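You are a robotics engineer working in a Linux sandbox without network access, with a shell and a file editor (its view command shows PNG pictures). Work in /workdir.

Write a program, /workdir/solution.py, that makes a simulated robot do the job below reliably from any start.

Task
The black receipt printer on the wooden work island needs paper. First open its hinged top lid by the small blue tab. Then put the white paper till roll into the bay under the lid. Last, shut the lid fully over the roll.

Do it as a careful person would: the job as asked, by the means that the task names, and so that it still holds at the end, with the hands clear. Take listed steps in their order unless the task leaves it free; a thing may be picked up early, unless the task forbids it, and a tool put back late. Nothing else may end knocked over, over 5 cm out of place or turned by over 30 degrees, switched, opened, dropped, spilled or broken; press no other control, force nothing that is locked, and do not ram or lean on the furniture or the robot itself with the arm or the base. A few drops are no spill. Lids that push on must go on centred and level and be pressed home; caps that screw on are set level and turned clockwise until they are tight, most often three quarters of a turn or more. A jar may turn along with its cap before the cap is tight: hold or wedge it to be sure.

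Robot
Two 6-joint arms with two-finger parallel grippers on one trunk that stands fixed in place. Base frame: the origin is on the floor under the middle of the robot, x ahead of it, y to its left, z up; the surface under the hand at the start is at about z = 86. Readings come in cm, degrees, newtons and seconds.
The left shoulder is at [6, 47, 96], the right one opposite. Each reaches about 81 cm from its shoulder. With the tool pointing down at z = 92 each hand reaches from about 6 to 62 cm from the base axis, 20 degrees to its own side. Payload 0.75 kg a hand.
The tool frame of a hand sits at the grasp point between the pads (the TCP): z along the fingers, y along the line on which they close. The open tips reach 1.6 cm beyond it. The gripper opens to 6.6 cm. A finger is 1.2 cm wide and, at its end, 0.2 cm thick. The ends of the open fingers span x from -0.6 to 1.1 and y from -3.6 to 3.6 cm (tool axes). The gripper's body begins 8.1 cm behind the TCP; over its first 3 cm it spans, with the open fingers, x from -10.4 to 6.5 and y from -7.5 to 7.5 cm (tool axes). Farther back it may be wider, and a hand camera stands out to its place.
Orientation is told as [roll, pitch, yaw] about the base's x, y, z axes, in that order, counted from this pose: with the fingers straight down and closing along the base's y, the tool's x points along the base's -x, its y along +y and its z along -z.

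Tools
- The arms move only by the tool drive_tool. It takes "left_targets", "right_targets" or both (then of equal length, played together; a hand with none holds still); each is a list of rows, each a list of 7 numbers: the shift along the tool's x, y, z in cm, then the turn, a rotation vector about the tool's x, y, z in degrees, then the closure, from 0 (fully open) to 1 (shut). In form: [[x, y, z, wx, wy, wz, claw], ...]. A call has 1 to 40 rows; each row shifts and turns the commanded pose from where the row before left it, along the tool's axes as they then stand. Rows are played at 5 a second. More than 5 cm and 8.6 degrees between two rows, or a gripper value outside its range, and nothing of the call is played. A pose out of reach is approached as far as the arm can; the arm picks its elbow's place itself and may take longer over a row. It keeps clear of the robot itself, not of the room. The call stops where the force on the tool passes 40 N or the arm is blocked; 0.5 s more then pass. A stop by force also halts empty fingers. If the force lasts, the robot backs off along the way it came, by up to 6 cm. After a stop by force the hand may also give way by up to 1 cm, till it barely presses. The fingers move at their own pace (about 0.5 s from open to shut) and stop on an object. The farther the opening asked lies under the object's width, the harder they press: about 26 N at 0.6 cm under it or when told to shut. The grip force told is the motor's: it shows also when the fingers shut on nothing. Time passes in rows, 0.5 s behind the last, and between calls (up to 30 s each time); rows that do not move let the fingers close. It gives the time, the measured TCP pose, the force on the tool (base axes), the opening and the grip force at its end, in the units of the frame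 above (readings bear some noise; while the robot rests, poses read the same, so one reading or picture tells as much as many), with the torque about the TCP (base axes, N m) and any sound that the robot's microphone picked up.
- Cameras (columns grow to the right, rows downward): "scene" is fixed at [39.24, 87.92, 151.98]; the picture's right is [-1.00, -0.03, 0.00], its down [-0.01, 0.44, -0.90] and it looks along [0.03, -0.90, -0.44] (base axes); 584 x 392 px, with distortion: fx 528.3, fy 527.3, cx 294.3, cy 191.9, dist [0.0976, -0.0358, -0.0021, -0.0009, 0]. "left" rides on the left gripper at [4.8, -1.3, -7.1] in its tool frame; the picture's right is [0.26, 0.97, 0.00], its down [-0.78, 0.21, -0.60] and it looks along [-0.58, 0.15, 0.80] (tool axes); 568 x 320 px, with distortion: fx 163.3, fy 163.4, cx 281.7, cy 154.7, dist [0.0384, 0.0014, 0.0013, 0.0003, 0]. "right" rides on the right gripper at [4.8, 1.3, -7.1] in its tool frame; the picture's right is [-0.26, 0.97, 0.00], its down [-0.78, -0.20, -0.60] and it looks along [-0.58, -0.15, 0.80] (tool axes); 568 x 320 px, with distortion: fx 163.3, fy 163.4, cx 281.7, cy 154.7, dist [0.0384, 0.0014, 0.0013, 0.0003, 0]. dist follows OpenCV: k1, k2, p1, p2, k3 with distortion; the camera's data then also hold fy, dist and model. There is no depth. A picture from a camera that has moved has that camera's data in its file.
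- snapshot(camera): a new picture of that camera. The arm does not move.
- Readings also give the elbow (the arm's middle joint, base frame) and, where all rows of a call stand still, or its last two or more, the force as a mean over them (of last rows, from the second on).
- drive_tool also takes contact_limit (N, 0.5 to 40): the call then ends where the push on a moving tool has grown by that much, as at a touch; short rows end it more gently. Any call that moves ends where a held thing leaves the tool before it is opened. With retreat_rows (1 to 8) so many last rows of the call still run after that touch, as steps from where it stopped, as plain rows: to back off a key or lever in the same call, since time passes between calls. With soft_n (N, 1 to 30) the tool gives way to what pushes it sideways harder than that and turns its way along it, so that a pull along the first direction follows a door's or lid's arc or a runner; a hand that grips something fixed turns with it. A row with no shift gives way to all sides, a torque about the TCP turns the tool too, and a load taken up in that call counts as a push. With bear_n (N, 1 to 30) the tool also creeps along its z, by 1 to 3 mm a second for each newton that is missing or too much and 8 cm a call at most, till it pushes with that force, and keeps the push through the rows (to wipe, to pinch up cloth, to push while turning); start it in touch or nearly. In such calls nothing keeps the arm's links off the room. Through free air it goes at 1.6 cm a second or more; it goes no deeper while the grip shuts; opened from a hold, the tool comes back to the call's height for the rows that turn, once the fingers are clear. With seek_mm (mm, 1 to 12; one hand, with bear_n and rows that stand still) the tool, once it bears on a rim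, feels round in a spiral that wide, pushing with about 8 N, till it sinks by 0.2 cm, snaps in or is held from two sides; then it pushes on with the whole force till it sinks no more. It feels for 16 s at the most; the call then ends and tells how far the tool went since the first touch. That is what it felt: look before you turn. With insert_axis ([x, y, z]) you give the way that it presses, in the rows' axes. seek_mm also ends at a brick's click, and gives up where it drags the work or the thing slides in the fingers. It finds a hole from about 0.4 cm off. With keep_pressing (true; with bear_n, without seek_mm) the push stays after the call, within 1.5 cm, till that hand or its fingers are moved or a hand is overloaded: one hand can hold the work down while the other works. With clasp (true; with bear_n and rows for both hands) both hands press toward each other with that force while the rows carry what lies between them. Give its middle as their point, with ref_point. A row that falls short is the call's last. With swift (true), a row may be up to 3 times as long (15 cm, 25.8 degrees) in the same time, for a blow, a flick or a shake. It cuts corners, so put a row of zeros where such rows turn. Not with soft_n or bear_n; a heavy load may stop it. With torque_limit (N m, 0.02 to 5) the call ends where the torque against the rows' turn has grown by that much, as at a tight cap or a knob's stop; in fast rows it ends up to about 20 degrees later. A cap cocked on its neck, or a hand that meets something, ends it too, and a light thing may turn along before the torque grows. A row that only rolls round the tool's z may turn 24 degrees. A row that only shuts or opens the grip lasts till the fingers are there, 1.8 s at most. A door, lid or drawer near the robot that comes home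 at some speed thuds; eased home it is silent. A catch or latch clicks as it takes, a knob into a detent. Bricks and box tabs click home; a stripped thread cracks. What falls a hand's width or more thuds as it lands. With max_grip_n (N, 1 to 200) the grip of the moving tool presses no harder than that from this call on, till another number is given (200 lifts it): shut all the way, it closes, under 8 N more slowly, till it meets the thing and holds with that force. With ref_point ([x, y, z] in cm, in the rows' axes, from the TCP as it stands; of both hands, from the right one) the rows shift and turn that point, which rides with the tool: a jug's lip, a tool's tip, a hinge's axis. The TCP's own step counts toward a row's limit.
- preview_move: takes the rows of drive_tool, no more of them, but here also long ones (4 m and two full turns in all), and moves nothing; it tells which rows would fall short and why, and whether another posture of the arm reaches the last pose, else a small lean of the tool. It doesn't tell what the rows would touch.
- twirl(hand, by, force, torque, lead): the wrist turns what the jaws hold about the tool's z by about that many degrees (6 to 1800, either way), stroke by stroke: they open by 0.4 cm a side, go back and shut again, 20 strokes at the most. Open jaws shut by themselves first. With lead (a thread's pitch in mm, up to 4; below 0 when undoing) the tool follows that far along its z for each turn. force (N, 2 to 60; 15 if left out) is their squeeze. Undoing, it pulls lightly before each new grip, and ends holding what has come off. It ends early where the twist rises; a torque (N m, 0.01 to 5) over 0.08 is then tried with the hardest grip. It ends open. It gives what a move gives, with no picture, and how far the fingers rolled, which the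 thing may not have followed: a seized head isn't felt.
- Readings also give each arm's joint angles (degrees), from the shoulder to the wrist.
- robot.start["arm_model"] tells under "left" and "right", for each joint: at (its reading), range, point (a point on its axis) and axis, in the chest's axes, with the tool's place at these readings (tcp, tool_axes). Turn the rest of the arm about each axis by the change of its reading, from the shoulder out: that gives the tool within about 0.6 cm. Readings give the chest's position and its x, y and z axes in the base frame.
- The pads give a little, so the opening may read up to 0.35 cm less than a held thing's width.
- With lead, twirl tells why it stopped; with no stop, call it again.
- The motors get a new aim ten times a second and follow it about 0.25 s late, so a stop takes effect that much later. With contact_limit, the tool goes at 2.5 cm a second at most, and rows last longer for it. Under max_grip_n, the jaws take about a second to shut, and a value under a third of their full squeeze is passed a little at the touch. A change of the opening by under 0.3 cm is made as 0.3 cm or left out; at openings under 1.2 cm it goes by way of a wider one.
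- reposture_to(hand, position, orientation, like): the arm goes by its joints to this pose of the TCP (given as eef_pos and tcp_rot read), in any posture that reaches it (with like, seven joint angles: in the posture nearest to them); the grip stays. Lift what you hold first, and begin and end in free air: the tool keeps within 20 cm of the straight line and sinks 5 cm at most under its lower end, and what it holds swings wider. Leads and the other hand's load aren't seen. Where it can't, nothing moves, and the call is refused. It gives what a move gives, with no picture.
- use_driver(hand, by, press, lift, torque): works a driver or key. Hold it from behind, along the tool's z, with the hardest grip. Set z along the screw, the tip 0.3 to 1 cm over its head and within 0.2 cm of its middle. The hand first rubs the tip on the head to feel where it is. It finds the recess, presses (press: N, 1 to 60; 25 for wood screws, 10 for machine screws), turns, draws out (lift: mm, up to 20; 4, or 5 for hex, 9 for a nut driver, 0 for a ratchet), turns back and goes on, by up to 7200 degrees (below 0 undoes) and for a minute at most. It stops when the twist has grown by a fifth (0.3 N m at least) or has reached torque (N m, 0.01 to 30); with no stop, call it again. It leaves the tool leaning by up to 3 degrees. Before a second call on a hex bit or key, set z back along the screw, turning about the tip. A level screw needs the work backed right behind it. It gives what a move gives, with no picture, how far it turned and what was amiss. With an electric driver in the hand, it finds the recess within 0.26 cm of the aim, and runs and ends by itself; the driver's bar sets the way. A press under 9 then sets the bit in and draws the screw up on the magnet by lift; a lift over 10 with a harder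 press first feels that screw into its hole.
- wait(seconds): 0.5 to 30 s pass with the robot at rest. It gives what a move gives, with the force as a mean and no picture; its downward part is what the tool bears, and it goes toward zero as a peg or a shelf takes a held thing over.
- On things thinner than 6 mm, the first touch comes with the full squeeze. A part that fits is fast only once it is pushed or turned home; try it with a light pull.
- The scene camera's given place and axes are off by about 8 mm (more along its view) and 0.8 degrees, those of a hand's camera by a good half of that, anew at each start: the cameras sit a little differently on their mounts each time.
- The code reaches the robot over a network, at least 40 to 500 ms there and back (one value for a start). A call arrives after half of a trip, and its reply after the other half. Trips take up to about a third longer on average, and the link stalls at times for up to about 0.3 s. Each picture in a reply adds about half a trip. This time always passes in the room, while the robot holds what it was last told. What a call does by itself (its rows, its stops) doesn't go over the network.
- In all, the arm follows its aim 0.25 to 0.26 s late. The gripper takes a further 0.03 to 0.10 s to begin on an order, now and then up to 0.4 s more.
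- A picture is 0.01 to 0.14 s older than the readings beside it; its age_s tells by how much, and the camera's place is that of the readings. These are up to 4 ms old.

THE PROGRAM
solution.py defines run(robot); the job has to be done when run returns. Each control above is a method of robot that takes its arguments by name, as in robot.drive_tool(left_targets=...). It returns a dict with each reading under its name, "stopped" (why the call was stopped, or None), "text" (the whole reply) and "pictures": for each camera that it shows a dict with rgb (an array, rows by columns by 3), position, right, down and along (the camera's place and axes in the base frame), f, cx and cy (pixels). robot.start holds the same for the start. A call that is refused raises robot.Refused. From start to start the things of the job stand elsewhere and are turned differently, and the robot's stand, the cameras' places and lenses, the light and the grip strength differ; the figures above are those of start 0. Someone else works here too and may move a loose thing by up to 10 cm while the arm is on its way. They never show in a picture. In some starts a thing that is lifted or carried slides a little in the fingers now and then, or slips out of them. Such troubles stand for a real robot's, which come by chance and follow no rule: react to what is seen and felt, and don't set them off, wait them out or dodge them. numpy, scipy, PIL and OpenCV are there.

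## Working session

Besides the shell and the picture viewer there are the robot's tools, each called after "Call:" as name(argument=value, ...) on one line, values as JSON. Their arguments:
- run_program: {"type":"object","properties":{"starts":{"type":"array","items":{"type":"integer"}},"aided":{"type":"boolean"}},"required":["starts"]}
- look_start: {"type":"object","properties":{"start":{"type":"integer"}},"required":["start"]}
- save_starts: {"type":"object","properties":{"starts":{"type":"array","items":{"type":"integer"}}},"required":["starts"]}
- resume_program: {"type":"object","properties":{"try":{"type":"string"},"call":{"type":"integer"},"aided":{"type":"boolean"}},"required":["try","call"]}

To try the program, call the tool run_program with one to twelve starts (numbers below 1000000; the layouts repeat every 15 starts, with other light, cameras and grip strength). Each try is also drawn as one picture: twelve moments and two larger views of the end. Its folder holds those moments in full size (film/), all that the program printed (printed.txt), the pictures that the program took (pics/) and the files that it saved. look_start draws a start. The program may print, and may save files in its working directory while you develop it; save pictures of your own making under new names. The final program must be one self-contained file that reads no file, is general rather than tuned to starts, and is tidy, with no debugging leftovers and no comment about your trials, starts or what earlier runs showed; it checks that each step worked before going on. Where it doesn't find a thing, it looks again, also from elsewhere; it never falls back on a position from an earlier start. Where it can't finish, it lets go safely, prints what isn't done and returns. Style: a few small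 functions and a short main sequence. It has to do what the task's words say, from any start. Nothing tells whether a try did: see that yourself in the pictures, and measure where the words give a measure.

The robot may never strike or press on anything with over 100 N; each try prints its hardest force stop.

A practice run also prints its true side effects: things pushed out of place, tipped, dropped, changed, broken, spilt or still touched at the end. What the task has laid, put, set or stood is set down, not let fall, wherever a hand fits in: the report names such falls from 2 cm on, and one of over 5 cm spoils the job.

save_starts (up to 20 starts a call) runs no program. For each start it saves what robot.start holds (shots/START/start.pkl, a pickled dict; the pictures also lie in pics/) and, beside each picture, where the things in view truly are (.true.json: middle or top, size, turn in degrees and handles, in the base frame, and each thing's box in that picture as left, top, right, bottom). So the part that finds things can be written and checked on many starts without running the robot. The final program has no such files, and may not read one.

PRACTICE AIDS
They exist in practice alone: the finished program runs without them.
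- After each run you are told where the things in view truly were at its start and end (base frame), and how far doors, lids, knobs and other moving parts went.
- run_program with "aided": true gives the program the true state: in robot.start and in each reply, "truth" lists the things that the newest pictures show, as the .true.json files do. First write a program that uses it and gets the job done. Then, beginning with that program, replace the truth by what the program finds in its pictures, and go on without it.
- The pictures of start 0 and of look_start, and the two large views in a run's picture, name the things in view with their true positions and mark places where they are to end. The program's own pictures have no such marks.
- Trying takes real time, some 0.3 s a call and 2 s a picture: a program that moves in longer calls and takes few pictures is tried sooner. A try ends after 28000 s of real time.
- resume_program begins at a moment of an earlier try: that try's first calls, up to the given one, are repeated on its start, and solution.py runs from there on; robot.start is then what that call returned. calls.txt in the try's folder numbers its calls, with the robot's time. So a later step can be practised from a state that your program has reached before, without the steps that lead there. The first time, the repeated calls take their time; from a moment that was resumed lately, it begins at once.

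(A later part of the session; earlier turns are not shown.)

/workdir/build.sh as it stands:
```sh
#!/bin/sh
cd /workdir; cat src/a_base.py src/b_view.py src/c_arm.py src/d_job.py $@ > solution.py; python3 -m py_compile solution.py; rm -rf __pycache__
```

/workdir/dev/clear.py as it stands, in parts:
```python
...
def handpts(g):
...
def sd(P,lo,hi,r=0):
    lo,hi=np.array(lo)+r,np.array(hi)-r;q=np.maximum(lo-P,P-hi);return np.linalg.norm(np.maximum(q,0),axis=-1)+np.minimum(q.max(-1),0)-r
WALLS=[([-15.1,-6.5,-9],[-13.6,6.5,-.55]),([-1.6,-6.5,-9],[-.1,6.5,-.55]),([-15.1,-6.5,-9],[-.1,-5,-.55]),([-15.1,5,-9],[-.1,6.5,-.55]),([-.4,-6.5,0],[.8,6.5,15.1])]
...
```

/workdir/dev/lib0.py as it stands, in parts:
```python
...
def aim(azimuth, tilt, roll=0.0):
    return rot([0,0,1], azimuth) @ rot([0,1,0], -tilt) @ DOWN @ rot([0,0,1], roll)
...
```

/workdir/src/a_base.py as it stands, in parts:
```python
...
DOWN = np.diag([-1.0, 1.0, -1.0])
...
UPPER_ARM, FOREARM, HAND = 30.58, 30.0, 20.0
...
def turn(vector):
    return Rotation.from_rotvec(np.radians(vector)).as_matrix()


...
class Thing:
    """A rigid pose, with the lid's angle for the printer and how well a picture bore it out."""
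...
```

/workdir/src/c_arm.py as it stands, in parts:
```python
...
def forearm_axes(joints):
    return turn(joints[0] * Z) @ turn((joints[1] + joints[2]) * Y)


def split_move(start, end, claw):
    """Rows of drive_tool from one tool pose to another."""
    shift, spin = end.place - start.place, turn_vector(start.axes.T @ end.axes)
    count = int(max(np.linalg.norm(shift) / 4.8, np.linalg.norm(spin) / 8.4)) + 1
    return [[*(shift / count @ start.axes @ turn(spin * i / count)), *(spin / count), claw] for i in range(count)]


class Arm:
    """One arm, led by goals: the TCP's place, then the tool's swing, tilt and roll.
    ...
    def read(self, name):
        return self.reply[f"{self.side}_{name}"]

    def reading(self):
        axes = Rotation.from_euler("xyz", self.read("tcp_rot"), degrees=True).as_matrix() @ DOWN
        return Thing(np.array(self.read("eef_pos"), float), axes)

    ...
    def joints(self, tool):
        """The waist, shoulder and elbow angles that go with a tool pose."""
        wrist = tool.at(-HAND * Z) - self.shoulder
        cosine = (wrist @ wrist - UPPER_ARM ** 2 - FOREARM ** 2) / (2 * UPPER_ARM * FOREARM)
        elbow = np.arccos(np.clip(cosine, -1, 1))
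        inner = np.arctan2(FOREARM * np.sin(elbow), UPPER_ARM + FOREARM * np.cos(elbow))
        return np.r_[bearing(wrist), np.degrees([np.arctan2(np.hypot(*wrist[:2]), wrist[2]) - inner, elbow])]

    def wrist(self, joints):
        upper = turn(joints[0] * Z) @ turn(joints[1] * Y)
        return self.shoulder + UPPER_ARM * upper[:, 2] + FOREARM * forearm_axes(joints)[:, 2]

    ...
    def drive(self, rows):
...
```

Call:
run_program(starts=[0,3,5,2], aided=true)

```text
start 0: the program ran to its end; ended at 487 s after 160 calls; force stops 9, the hardest at 40 N; side effects: till roll is still touched; picture: runs/017_start0/film.png
truly, at the start (base frame, cm): receipt printer lid middle [57.6, 0.9, 95.5], turned to -0.0 degrees (shut 0.0, open 95.0); till roll middle [52.1, -17.6, 88.8], turned 99.0 degrees; receipt print button middle [55.4, -7.7, 91.9], slid to -0.0 (shut 0.0, open 0.3); receipt printer middle [51.2, -1.1, 90.4], turned -90.0 degrees
truly, at the end (base frame, cm): receipt printer lid middle [66.2, 0.8, 103.1], turned to 95.0 degrees (shut 0.0, open 95.0); till roll middle [56.2, -1.0, 104.3], turned 114.0 degrees; receipt printer middle [51.2, -0.9, 90.4], turned -91.0 degrees; leather patch middle [74.0, 10.0, 86.3], turned 90.0 degrees; clutch bag middle [72.0, -20.0, 88.0], turned 90.0 degrees; leather patch middle [84.0, 10.0, 86.3], turned 90.0 degrees; maker stamp middle [80.0, 27.0, 96.6], slid to -0.0 (shut 0.0, open 1.6); stamp guide middle [80.0, 25.5, 91.0], turned 180.0 degrees; suede clutch middle [90.0, -20.0, 88.0], turned 90.0 degrees
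truly, parts that move: receipt printer lid turns from 0 (shut) to 95 (open) degrees: -0 at the start, -0 to 95 on the way, 95 at the end; receipt print button slides from 0 (shut) to 3 (open) mm: -0 at the start, -0 to -0 on the way, -0 at the end; maker stamp slides from 0 (shut) to 16 (open) mm: -0 at the start, -0 to -0 on the way, -0 at the end
load_roll: the left arm stopped: stopped in row 13 (left hand): the force on the tool passed its limit at 40 N (the readings are from after the stop); the commanded pose is now the measured one
While clearing up: the left arm stopped: stopped in row 3 (left hand): the force on the tool passed its limit at 40 N (the readings are from after the stop); the commanded pose is now the measured one
While clearing up: the left arm stopped: stopped in row 15 (left hand): the force on the tool passed its limit at 40 N (the readings are from after the stop); the commanded pose is now the measured one
load_roll: the left arm stopped: stopped in row 1 (left hand): the force on the tool passed its limit at 40 N (the readings are from after the stop); the commanded pose is now the measured one
load_roll: the left arm stopped: stopped in row 4 (left hand): the force on the tool passed its limit at 40 N (the readings are from after the stop); the commanded pose is now the measured one
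While clearing up: the left arm stopped: stopped in row 3 (left hand): the force on the tool passed its limit at 40 N (the readings are from after the stop); the commanded pose is now the measured one
While clearing up: the left arm stopped: stopped in row 15 (left hand): the force on the tool passed its limit at 40 N (the readings are from after the stop); the commanded pose is now the measured one
While clearing up: the left arm stopped: stopped in row 16 (left hand): the force on the tool passed its limit at 40 N (the readings are from after the stop); the commanded pose is now the measured one
While clearing up: the left arm stopped: stopped in row 3 (left hand): the force on the tool passed its limit at 40 N (the readings are from after the stop); the commanded pose is now the measured one
Not done: the roll is not in the bay, and the lid is not shut.

start 3: the program ran to its end; ended at 209 s after 68 calls; force stops 7, the hardest at 40 N; side effects: till roll is still touched; picture: runs/017_start3/film.png
truly, at the start (base frame, cm): receipt printer lid middle [57.6, 5.9, 95.5], turned to -0.0 degrees (shut 0.0, open 95.0); till roll middle [39.3, -12.2, 88.8], turned 127.0 degrees
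truly, at the end (base frame, cm): receipt printer lid middle [66.1, 5.9, 103.2], turned to 94.1 degrees (shut 0.0, open 95.0); till roll middle [39.9, -13.0, 105.9], turned 128.0 degrees; receipt print button middle [55.4, -2.6, 91.9], slid to -0.0 (shut 0.0, open 0.3); receipt printer middle [51.3, 4.0, 90.4], turned -91.0 degrees; clutch bag middle [72.0, -15.0, 88.0], turned 90.0 degrees
truly, parts that move: receipt printer lid turns from 0 (shut) to 95 (open) degrees: -0 at the start, -0 to 94.1 on the way, 94.1 at the end; receipt print button slides from 0 (shut) to 3 (open) mm: -0 at the start, -0 to -0 on the way, -0 at the end; maker stamp slides from 0 (shut) to 16 (open) mm: -0 at the start, -0 to -0 on the way, -0 at the end
load_roll: the left arm stopped: stopped in row 4 (left hand): the force on the tool passed its limit at 40 N (the readings are from after the stop); the commanded pose is now the measured one
While clearing up: the left arm stopped: stopped in row 28 (left hand): the force on the tool passed its limit at 40 N (the readings are from after the stop); the commanded pose is now the measured one
load_roll: the left arm stopped: stopped in row 5 (left hand): the force on the tool passed its limit at 40 N (the readings are from after the stop); the commanded pose is now the measured one
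While clearing up: the left arm stopped: stopped in row 17 (left hand): the force on the tool passed its limit at 40 N (the readings are from after the stop); the commanded pose is now the measured one
While clearing up: the left arm stopped: stopped in row 3 (left hand): the force on the tool passed its limit at 40 N (the readings are from after the stop); the commanded pose is now the measured one
While clearing up: the left arm stopped: stopped in row 10 (left hand): the force on the tool passed its limit at 40 N (the readings are from after the stop); the commanded pose is now the measured one
While clearing up: the left arm stopped: stopped in row 4 (left hand): the force on the tool passed its limit at 40 N (the readings are from after the stop); the commanded pose is now the measured one
Not done: the roll is not in the bay, and the lid is not shut.

start 5: the program ran to its end; ended at 591 s after 163 calls; force stops 3, the hardest at 40 N; side effects: none; picture: runs/017_start5/film.png
truly, at the start (base frame, cm): receipt printer lid middle [62.6, 5.9, 95.5], turned to -0.0 degrees (shut 0.0, open 95.0); till roll middle [47.8, -19.8, 88.8], turned 70.0 degrees
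truly, at the end (base frame, cm): receipt printer lid middle [62.6, 5.9, 95.5], turned to -0.0 degrees (shut 0.0, open 95.0); till roll middle [63.3, 4.5, 90.3], turned 92.0 degrees; receipt roll bay top [63.0, 5.9, 87.5], turned -91.0 degrees
truly, parts that move: receipt printer lid turns from 0 (shut) to 95 (open) degrees: -0 at the start, -0 to 95 on the way, -0 at the end; receipt print button slides from 0 (shut) to 3 (open) mm: -0 at the start, -0 to -0 on the way, -0 at the end; maker stamp slides from 0 (shut) to 16 (open) mm: -0 at the start, -0 to -0 on the way, -0 at the end
open_lid: the right arm stopped: stopped in row 9 (right hand): the force on the tool passed its limit at 40 N (the readings are from after the stop); the commanded pose is now the measured one
While clearing up: the right arm stopped: stopped in row 23 (right hand): the force on the tool passed its limit at 40 N (the readings are from after the stop); the commanded pose is now the measured one
open_lid: the right arm stopped: stopped in row 3 (right hand): the force on the tool passed its limit at 40 N (the readings are from after the stop); the commanded pose is now the measured one
load_roll: the roll is not where it was
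The roll is in the bay and the lid is shut.

start 2: the program ran to its end; ended at 436 s after 154 calls; force stops 2, the hardest at 40 N; side effects: none; picture: runs/017_start2/film.png
truly, at the start (base frame, cm): receipt printer lid middle [57.6, 5.9, 95.5], turned to -0.0 degrees (shut 0.0, open 95.0); till roll middle [51.4, -23.6, 88.8], turned 62.0 degrees
truly, at the end (base frame, cm): receipt printer lid middle [57.6, 6.0, 95.5], turned to -0.0 degrees (shut 0.0, open 95.0); till roll middle [59.2, 4.4, 90.3], turned 94.0 degrees; receipt roll bay top [58.0, 6.0, 87.5], turned -91.0 degrees
truly, parts that move: receipt printer lid turns from 0 (shut) to 95 (open) degrees: -0 at the start, -0 to 94 on the way, -0 at the end; receipt print button slides from 0 (shut) to 3 (open) mm: -0 at the start, -0 to -0 on the way, -0 at the end; maker stamp slides from 0 (shut) to 16 (open) mm: -0 at the start, -0 to -0 on the way, -0 at the end
load_roll: the left arm stopped: stopped in row 19 (left hand): the force on the tool passed its limit at 40 N (the readings are from after the stop); the commanded pose is now the measured one
While clearing up: the left arm stopped: stopped in row 9 (left hand): the force on the tool passed its limit at 40 N (the readings are from after the stop); the commanded pose is now the measured one
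load_roll: the left arm stopped: stopped in row 5 (left hand): the held thing left the tool; the commanded pose is now the measured one
The roll is in the bay and the lid is shut.
```

```bash
cd /workdir && cat > dev/x1.py <<'E'


np.set_printoptions(precision=2, suppress=True, linewidth=200)
def run(robot):
    a = Arm(robot, 'left'); a.other = Arm(robot, 'right'); a.other.other = a
    global STRETCHED
    STRETCHED = 99
    hand = forearm_axes([0, 50, 30]).T @ turn(-35 * Y) @ DOWN
    def P(q):
        ax = forearm_axes(q) @ hand
        return Thing(a.wrist(np.array(q, float)) + HAND * ax[:, 2], ax)
    def show(tag):
        q = a.joints(a.reading()); F = np.array(a.read('wrist_force')); w = a.wrist(q)
        ax = turn(q[0] * Z)[:, 1]; el = a.shoulder + UPPER_ARM * (turn(q[0] * Z) @ turn(q[1] * Y))[:, 2]
        J = a.read('joint angles')
        print(tag, f"t{a.reply['t']:.1f} cmd{a.joints(a.command)[1:]} q{q[1:]} J{J[1], J[3], J[5]} F{np.round(F)} {np.linalg.norm(F):.0f} tau{np.array([np.cross((w - p) / 100, F) @ ax for p in (a.shoulder, el)])}", (a.reply['stopped'] or '')[:18])
    def go(qs, tag):
        rows = []
        for q in qs:
            t = P(q); rows += split_move(a.command, t, 0); a.command = t
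        try: a.drive(rows)
        except Failed: pass
        show(tag)
    def wait(n):
        for _ in range(n):
            a.reply = robot.wait(seconds=0.5); show('   w')
    def line(q0, q1, n): return list(np.linspace(q0, q1, n + 1)[1:])
    def now(): return a.joints(a.command)
    go([[-10, 35, 60]], 'init')
    go(line(now(), [-10, 50, 30], 30), 'extend 1/row'); wait(3)
    go([now() + [0, 0, -3]], 'elbow -3'); wait(3)
    go([now() + [0, 0, 1]], 'elbow +1'); wait(2)
    go([now() + [0, 0, 3]], 'elbow +3'); wait(2)
    go([now() + [0, -1.2, 0]], 'sh -1.2'); wait(1)
    go([now() + [0, -1.2, 0]], 'sh -1.2'); wait(1)
    go([now() + [0, -1.2, 0]], 'sh -1.2'); wait(1)
    go([now() + [0, -1.2, 0]], 'sh -1.2'); wait(1)
    for step in (0.25, 0.5, 1, 2, 4):
        for target in ([-10, 55, 20], [-10, 42.5, 45]):
            for _ in range(4):
                n = int(abs(target[2] - now()[2]) / step) + 1
                go(line(now(), target, n), f'to {target[2]} at {step}')
                if not a.reply['stopped']: break
E
./build.sh dev/x1.py
```

```text
(no output)
```

Call:
run_program(starts=[3])

```text
start 3: the program ran to its end; ended at 112 s after 46 calls; force stops 10, the hardest at 40 N; side effects: none; picture: runs/018_start3/film.png
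truly, at the start (base frame, cm): receipt printer lid middle [57.6, 5.9, 95.5], turned to -0.0 degrees (shut 0.0, open 95.0); till roll middle [39.3, -12.2, 88.8], turned 127.0 degrees
truly, at the end (base frame, cm): receipt printer lid middle [57.6, 5.9, 95.5], turned to -0.0 degrees (shut 0.0, open 95.0); till roll middle [39.3, -12.2, 88.8], turned 127.0 degrees; maker stamp middle [80.0, 32.0, 96.6], slid to -0.0 (shut 0.0, open 1.6); stamp guide middle [80.0, 30.5, 91.0], turned 180.0 degrees; leather patch middle [84.0, 15.0, 86.3], turned 90.0 degrees; receipt printer middle [51.2, 3.9, 90.4], turned -90.0 degrees; receipt print button middle [55.4, -2.7, 91.9], slid to -0.0 (shut 0.0, open 0.3)
truly, parts that move: receipt printer lid turns from 0 (shut) to 95 (open) degrees: -0 at the start, -0 to -0 on the way, -0 at the end; maker stamp slides from 0 (shut) to 16 (open) mm: -0 at the start, -0 to -0 on the way, -0 at the end; receipt print button slides from 0 (shut) to 3 (open) mm: -0 at the start, -0 to -0 on the way, -0 at the end
] 
sh -1.2 t27.9 cmd[45.2 31. ] q[48.42 29.9 ] J(37.2, 41.2, 65.9) F[11. -2. -3.] 12 tau[4.58 1.57] 
   w t29.0 cmd[45.2 31. ] q[48.22 30.07] J(37.1, 41.2, 65.9) F[13. -2. -2.] 13 tau[4.54 1.43] 
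to 20 at 0.25 t38.9 cmd[55. 20.] q[56.06 18.54] J(44.8, 30.0, 66.1) F[-32.   5. -10.] 34 tau[-2.41  0.44] 
to 45 at 0.25 t42.6 cmd[56.02 23.12] q[56.02 23.12] J(44.8, 34.3, 65.1) F[-22.   3.  -8.] 23 tau[-0.53  1.15] stopped in row 16 
to 45 at 0.25 t45.7 cmd[55.86 26.06] q[55.86 26.06] J(44.7, 37.1, 64.5) F[-3.  0. -1.] 3 tau[0.12 0.29] stopped in row 12 
to 45 at 0.25 t48.3 cmd[55.75 28.52] q[55.75 28.52] J(44.5, 39.7, 64.6) F[12. -3.  5.] 13 tau[-0.32 -1.11] stopped in row 11 
to 45 at 0.25 t62.6 cmd[42.5 45. ] q[44.04 44.97] J(32.9, 56.2, 64.7) F[32. -6.  7.] 33 tau[ 3.84 -1.84] 
to 20 at 0.5 t73.7 cmd[55. 20.] q[54.46 19.55] J(43.4, 30.5, 65.3) F[ 5. -0.  6.] 8 tau[-1.77 -1.26] 
to 45 at 0.5 t76.4 cmd[54.45 24.24] q[54.45 24.24] J(43.3, 35.3, 65.3) F[-8.  0. -4.] 9 tau[-0.01  0.56] stopped in row 11 
to 45 at 0.5 t78.6 cmd[54.09 27.42] q[54.09 27.42] J(42.9, 38.6, 64.8) F[-28.   4. -10.] 30 tau[-0.77  1.74] stopped in row 9 (
to 45 at 0.5 t86.4 cmd[42.5 45. ] q[44.25 44.36] J(33.1, 55.5, 65.0) F[32. -6.  6.] 34 tau[ 4.21 -1.65] 
to 20 at 1 t92.0 cmd[55. 20.] q[55.11 18.48] J(44.0, 29.5, 66.2) F[-6.  1.  2.] 7 tau[-2.99 -1.26] 
to 45 at 1 t93.7 cmd[55.17 22.89] q[55.17 22.89] J(43.9, 34.3, 65.4) F[-17.   3.  -6.] 18 tau[-0.72  0.73] stopped in row 6 (
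to 45 at 1 t95.1 cmd[54.41 26.98] q[54.41 26.98] J(43.3, 38.1, 64.3) F[-27.   4. -10.] 29 tau[-0.31  1.9 ] stopped in row 5 (
to 45 at 1 t99.5 cmd[42.5 45. ] q[44.41 44.35] J(33.2, 55.6, 64.8) F[31. -5.  5.] 32 tau[ 4.71 -1.18] 
to 20 at 2 t102.7 cmd[55. 20.] q[54.81 19.38] J(43.6, 30.6, 65.7) F[-32.   6. -10.] 34 tau[-2.72  0.38] 
to 45 at 2 t104.0 cmd[54.16 25.02] q[54.16 25.02] J(43.1, 36.0, 65.1) F[-26.   4.  -8.] 27 tau[-1.78  0.89] stopped in row 5 (
to 45 at 2 t105.4 cmd[52.87 29.07] q[52.87 29.07] J(41.7, 40.2, 65.1) F[-31.   5.  -9.] 32 tau[-2.    1.46] stopped in row 4 (
to 45 at 2 t107.5 cmd[42.5 45. ] q[44.69 44.54] J(33.5, 55.7, 64.7) F[32. -6.  6.] 33 tau[ 4.27 -1.61] 
to 20 at 4 t109.6 cmd[55. 20.] q[54.74 20.53] J(43.6, 31.7, 64.5) F[-36.   6. -13.] 38 tau[-2.18  0.97] 
to 45 at 4 t110.8 cmd[53.12 26.88] q[53.12 26.88] J(42.0, 37.9, 64.8) F[-33.   5. -11.] 36 tau[-1.84  1.58] stopped in row 4 (
to 45 at 4 t112.4 cmd[42.5 45. ] q[44.87 44.82] J(33.6, 56.2, 64.4) F[31. -5.  6.] 32 tau[ 3.84 -1.66]
```

```bash
cd /workdir && head -30 runs/018_start3/printed.txt; ./build.sh dev/debug.py
```

```text
init t2.2 cmd[35. 60.] q[34.98 60.19] J(23.8, 71.5, 65.9) F[-20.   4.  -5.] 21 tau[-2.18  2.12] 
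extend 1/row t8.7 cmd[50. 30.] q[50.79 28.67] J(39.5, 40.1, 66.2) F[-34.   6. -11.] 36 tau[-2.53  1.43] 
   w t9.8 cmd[50. 30.] q[50.78 28.65] J(39.5, 40.0, 66.2) F[-32.   5. -11.] 34 tau[-1.87  1.6 ] 
   w t10.8 cmd[50. 30.] q[50.66 28.89] J(39.5, 39.9, 66.2) F[-28.   6. -10.] 30 tau[-1.94  1.29] 
   w t11.9 cmd[50. 30.] q[50.7  28.79] J(39.6, 39.9, 66.3) F[-26.   5.  -9.] 28 tau[-2.05  1.1 ] 
elbow -3 t12.6 cmd[50. 27.] q[50.7  26.37] J(39.5, 37.6, 66.1) F[-30.   5. -11.] 33 tau[-2.06  1.22] 
   w t13.7 cmd[50. 27.] q[50.77 26.07] J(39.5, 37.4, 66.1) F[-30.   5. -12.] 32 tau[-1.4   1.52] 
   w t14.8 cmd[50. 27.] q[50.7 26.2] J(39.5, 37.3, 66.1) F[-28.   6. -10.] 30 tau[-2.35  0.86] 
   w t15.8 cmd[50. 27.] q[50.76 26.04] J(39.6, 37.3, 66.1) F[-25.   4. -10.] 27 tau[-1.49  1.09] 
elbow +1 t16.6 cmd[50. 28.] q[50.83 27.06] J(39.6, 38.3, 65.6) F[15. -2.  8.] 18 tau[-0.58 -1.53] 
   w t17.6 cmd[50. 28.] q[50.75 27.41] J(39.6, 38.4, 65.5) F[15. -2.  8.] 17 tau[-0.71 -1.58] 
   w t18.7 cmd[50. 28.] q[50.8  27.34] J(39.6, 38.5, 65.5) F[13. -2.  7.] 15 tau[-0.51 -1.33] 
elbow +3 t19.4 cmd[50. 31.] q[50.96 30.02] J(39.7, 41.3, 65.5) F[16. -4.  9.] 19 tau[-0.64 -1.79] 
   w t20.5 cmd[50. 31.] q[50.86 30.42] J(39.7, 41.5, 65.5) F[16. -3.  8.] 18 tau[-0.32 -1.58] 
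   w t21.6 cmd[50. 31.] q[50.95 30.27] J(39.7, 41.5, 65.5) F[14. -2.  7.] 16 tau[-0.17 -1.35] 
sh -1.2 t22.3 cmd[48.8 31. ] q[50.79 30.42] J(39.7, 41.4, 65.8) F[-14.   2.  -9.] 16 tau[1.56 2.07] 
   w t23.4 cmd[48.8 31. ] q[50.82 30.24] J(39.7, 41.4, 65.8) F[-12.   1.  -8.] 14 tau[1.63 1.92] 
sh -1.2 t24.2 cmd[47.6 31. ] q[50.65 29.78] J(39.5, 40.9, 66.0) F[33. -6.  8.] 34 tau[ 4.2  -0.54] 
   w t25.3 cmd[47.6 31. ] q[50.73 29.52] J(39.4, 40.9, 66.0) F[21. -5.  2.] 22 tau[4.11 0.45] 
sh -1.2 t26.1 cmd[46.4 31. ] q[49.2  29.94] J(38.0, 41.2, 65.7) F[32. -6.  9.] 34 tau[ 3.74 -0.77] 
   w t27.2 cmd[46.4 31. ] q[49.18 29.94] J(38.0, 41.2, 65.7) F[24. -5.  4.] 25 tau[4.23 0.2 ] 
sh -1.2 t27.9 cmd[45.2 31. ] q[48.42 29.9 ] J(37.2, 41.2, 65.9) F[11. -2. -3.] 12 tau[4.58 1.57] 
   w t29.0 cmd[45.2 31. ] q[48.22 30.07] J(37.1, 41.2, 65.9) F[13. -2. -2.] 13 tau[4.54 1.43] 
to 20 at 0.25 t38.9 cmd[55. 20.] q[56.06 18.54] J(44.8, 30.0, 66.1) F[-32.   5. -10.] 34 tau[-2.41  0.44] 
to 45 at 0.25 t42.6 cmd[56.02 23.12] q[56.02 23.12] J(44.8, 34.3, 65.1) F[-22.   3.  -8.] 23 tau[-0.53  1.15] stopped in row 16 
to 45 at 0.25 t45.7 cmd[55.86 26.06] q[55.86 26.06] J(44.7, 37.1, 64.5) F[-3.  0. -1.] 3 tau[0.12 0.29] stopped in row 12 
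to 45 at 0.25 t48.3 cmd[55.75 28.52] q[55.75 28.52] J(44.5, 39.7, 64.6) F[12. -3.  5.] 13 tau[-0.32 -1.11] stopped in row 11 
to 45 at 0.25 t62.6 cmd[42.5 45. ] q[44.04 44.97] J(32.9, 56.2, 64.7) F[32. -6.  7.] 33 tau[ 3.84 -1.84] 
to 20 at 0.5 t73.7 cmd[55. 20.] q[54.46 19.55] J(43.4, 30.5, 65.3) F[ 5. -0.  6.] 8 tau[-1.77 -1.26] 
to 45 at 0.5 t76.4 cmd[54.45 24.24] q[54.45 24.24] J(43.3, 35.3, 65.3) F[-8.  0. -4.] 9 tau[-0.01  0.56] stopped in row 11 
```

```bash
cd /workdir/dev && grep -n "def aim" -A4 lib0.py; cat > clear2.py <<'E'
from clear import *
HP=handpts(3.3); nf=17*4*4
parts={'fing':slice(0,nf),'link':slice(nf,nf+18),'body':slice(nf+18,-3),'cam':slice(-3,None)}
for H in([65.4,.9,95.4],[70.4,5.9,95.4],[65.4,5.9,95.4],[70.4,10.9,95.4]):
 for reach in (58.0,57.0):
  for depth,drop in((1.7,0),(1.4,.5),(1.4,1.0)):
    best=(-9,)
    for az in range(-75,-24,5):
      for tilt in range(24,66,2):
        R=aim(az,tilt);Q=(HP-[.33,0,1.6])@R.T
        X,Y=np.meshgrid(np.arange(-10,-4.6,.4),np.arange(-1.8,1.9,.2));C=np.c_[X.ravel(),Y.ravel(),np.full(X.size,-7.9+5.7-depth+drop)]
        T=C+.4*np.array([np.cos(np.radians(az)),np.sin(np.radians(az)),0])
        W=np.linalg.norm(T+H-R@[.33,0,21.6]-[6,47,96],axis=1);C,T=C[W<reach],T[W<reach]
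        if not len(C): continue
        D=np.min([sd(T[:,None]+Q,*w) for w in WALLS],axis=0)
        cl=np.minimum(D.min(1),np.minimum(6-abs(C[:,0]+7.6),5-abs(C[:,1]))-3.1);k=cl.argmax()
        if cl[k]>best[0]: best=(float(round(cl[k],2)),az,tilt,C[k].round(1).tolist(),{n:float(D[k][s].min().round(1)) for n,s in parts.items()})
    print(H[:2],reach,depth,drop,best)
E
python3 clear2.py
```

```text
9:def aim(azimuth, tilt, roll=0.0):
10-    return rot([0,0,1], azimuth) @ rot([0,1,0], -tilt) @ DOWN @ rot([0,0,1], roll)
11-def read_pose(reply, side):
12-    R = Rot.from_euler('xyz', reply[side + '_tcp_rot'], degrees=True).as_matrix() @ DOWN
13-    return np.array(reply[side + '_eef_pos'], float), R
[65.4, 0.9] 58.0 1.7 0 (-0.46, -45, 42, [-7.2, -1.4, -3.9], {'fing': -0.5, 'link': 0.9, 'body': -0.3, 'cam': -0.2})
[65.4, 0.9] 58.0 1.4 0.5 (-0.03, -45, 44, [-6.8, -1.6, -3.1], {'fing': 0.0, 'link': 1.0, 'body': 0.1, 'cam': -0.0})
[65.4, 0.9] 58.0 1.4 1.0 (0.25, -40, 42, [-7.6, -1.4, -2.6], {'fing': 0.3, 'link': 1.7, 'body': 1.2, 'cam': 0.2})
[65.4, 0.9] 57.0 1.7 0 (-0.56, -55, 52, [-6.0, -1.4, -3.9], {'fing': -0.6, 'link': -0.1, 'body': -0.3, 'cam': -0.1})
[65.4, 0.9] 57.0 1.4 0.5 (-0.27, -25, 48, [-7.6, -1.4, -3.1], {'fing': -0.3, 'link': 0.6, 'body': 1.1, 'cam': 0.0})
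[65.4, 0.9] 57.0 1.4 1.0 (-0.03, -25, 46, [-8.4, -1.2, -2.6], {'fing': -0.0, 'link': 1.2, 'body': 1.9, 'cam': 0.8})
[70.4, 5.9] 58.0 1.7 0 (-0.48, -25, 46, [-7.2, -1.6, -3.9], {'fing': -0.5, 'link': 0.3, 'body': 0.7, 'cam': -0.4})
[70.4, 5.9] 58.0 1.4 0.5 (-0.16, -25, 44, [-8.0, -1.2, -3.1], {'fing': -0.2, 'link': 1.0, 'body': 1.4, 'cam': 0.3})
[70.4, 5.9] 58.0 1.4 1.0 (0.07, -25, 44, [-8.0, -1.0, -2.6], {'fing': 0.1, 'link': 1.5, 'body': 1.5, 'cam': 0.3})
[70.4, 5.9] 57.0 1.7 0 (-0.57, -50, 54, [-5.6, -1.2, -3.9], {'fing': -0.6, 'link': -0.3, 'body': -0.1, 'cam': -0.4})
[70.4, 5.9] 57.0 1.4 0.5 (-0.27, -25, 48, [-7.6, -1.4, -3.1], {'fing': -0.3, 'link': 0.6, 'body': 1.1, 'cam': 0.0})
[70.4, 5.9] 57.0 1.4 1.0 (-0.03, -25, 46, [-8.4, -1.2, -2.6], {'fing': -0.0, 'link': 1.2, 'body': 1.9, 'cam': 0.8})
[65.4, 5.9] 58.0 1.7 0 (0.06, -50, 34, [-7.2, -1.6, -3.9], {'fing': 0.1, 'link': 1.1, 'body': 1.2, 'cam': 0.3})
[65.4, 5.9] 58.0 1.4 0.5 (0.5, -55, 36, [-6.8, -1.4, -3.1], {'fing': 0.6, 'link': 1.7, 'body': 1.7, 'cam': 0.8})
[65.4, 5.9] 58.0 1.4 1.0 (0.74, -65, 38, [-6.8, -0.8, -2.6], {'fing': 0.7, 'link': 1.5, 'body': 0.8, 'cam': 0.9})
[65.4, 5.9] 57.0 1.7 0 (-0.09, -45, 38, [-6.8, -1.8, -3.9], {'fing': 0.0, 'link': 0.7, 'body': 0.5, 'cam': -0.1})
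[65.4, 5.9] 57.0 1.4 0.5 (0.32, -50, 38, [-6.8, -1.4, -3.1], {'fing': 0.3, 'link': 1.5, 'body': 1.3, 'cam': 0.4})
[65.4, 5.9] 57.0 1.4 1.0 (0.6, -50, 38, [-6.8, -1.2, -2.6], {'fing': 0.6, 'link': 2.0, 'body': 1.8, 'cam': 0.9})
[70.4, 10.9] 58.0 1.7 0 (-0.09, -40, 36, [-7.2, -1.4, -3.9], {'fing': -0.1, 'link': 1.1, 'body': 0.9, 'cam': -0.0})
[70.4, 10.9] 58.0 1.4 0.5 (0.29, -45, 38, [-7.2, -1.6, -3.1], {'fing': 0.3, 'link': 1.6, 'body': 1.3, 'cam': 0.4})
[70.4, 10.9] 58.0 1.4 1.0 (0.54, -45, 38, [-7.2, -1.2, -2.6], {'fing': 0.5, 'link': 2.1, 'body': 1.8, 'cam': 0.9})
[70.4, 10.9] 57.0 1.7 0 (-0.25, -25, 38, [-8.0, -1.2, -3.9], {'fing': -0.2, 'link': 0.8, 'body': 1.2, 'cam': 0.1})
[70.4, 10.9] 57.0 1.4 0.5 (0.09, -40, 40, [-7.2, -1.6, -3.1], {'fing': 0.1, 'link': 1.4, 'body': 0.9, 'cam': 0.1})
[70.4, 10.9] 57.0 1.4 1.0 (0.36, -40, 40, [-7.6, -1.2, -2.6], {'fing': 0.4, 'link': 2.0, 'body': 1.5, 'cam': 0.6})
```

```bash
cd /workdir && cat > dev/x2.py <<'E'


np.set_printoptions(precision=0, suppress=True, linewidth=200)
def run(robot):
    out = []
    for side, az in (('left', -10), ('right', 10)):
        a = Arm(robot, side); a.other = Arm(robot, 'right' if side == 'left' else 'left'); a.other.other = a
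        hand = forearm_axes([0, 50, 30]).T @ turn(-45 * Y) @ DOWN
        def go(target, n):
            rows = []
            for q in np.linspace(a.joints(a.command), target, n + 1)[1:]:
                ax = forearm_axes(q) @ hand; t = Thing(a.wrist(q) + HAND * ax[:, 2], ax)
                rows += split_move(a.command, t, 0); a.command = t
            try: a.drive(rows)
            except Failed: pass
            out.append(f"{a.joints(a.reading())[2]:.0f}:{np.linalg.norm(a.read('wrist_force')):.0f}{'STOP' if a.reply['stopped'] else ''}")
        go([az, 35, 60], 3); go([az, 53, 24], 12); out.append('|')
        for e in (32, 35, 38, 41, 45): go([az, 65 - e / 2, e], 3)
        out.append('||')
    print(' '.join(out))
E
./build.sh dev/x2.py
```

```text
(no output)
```

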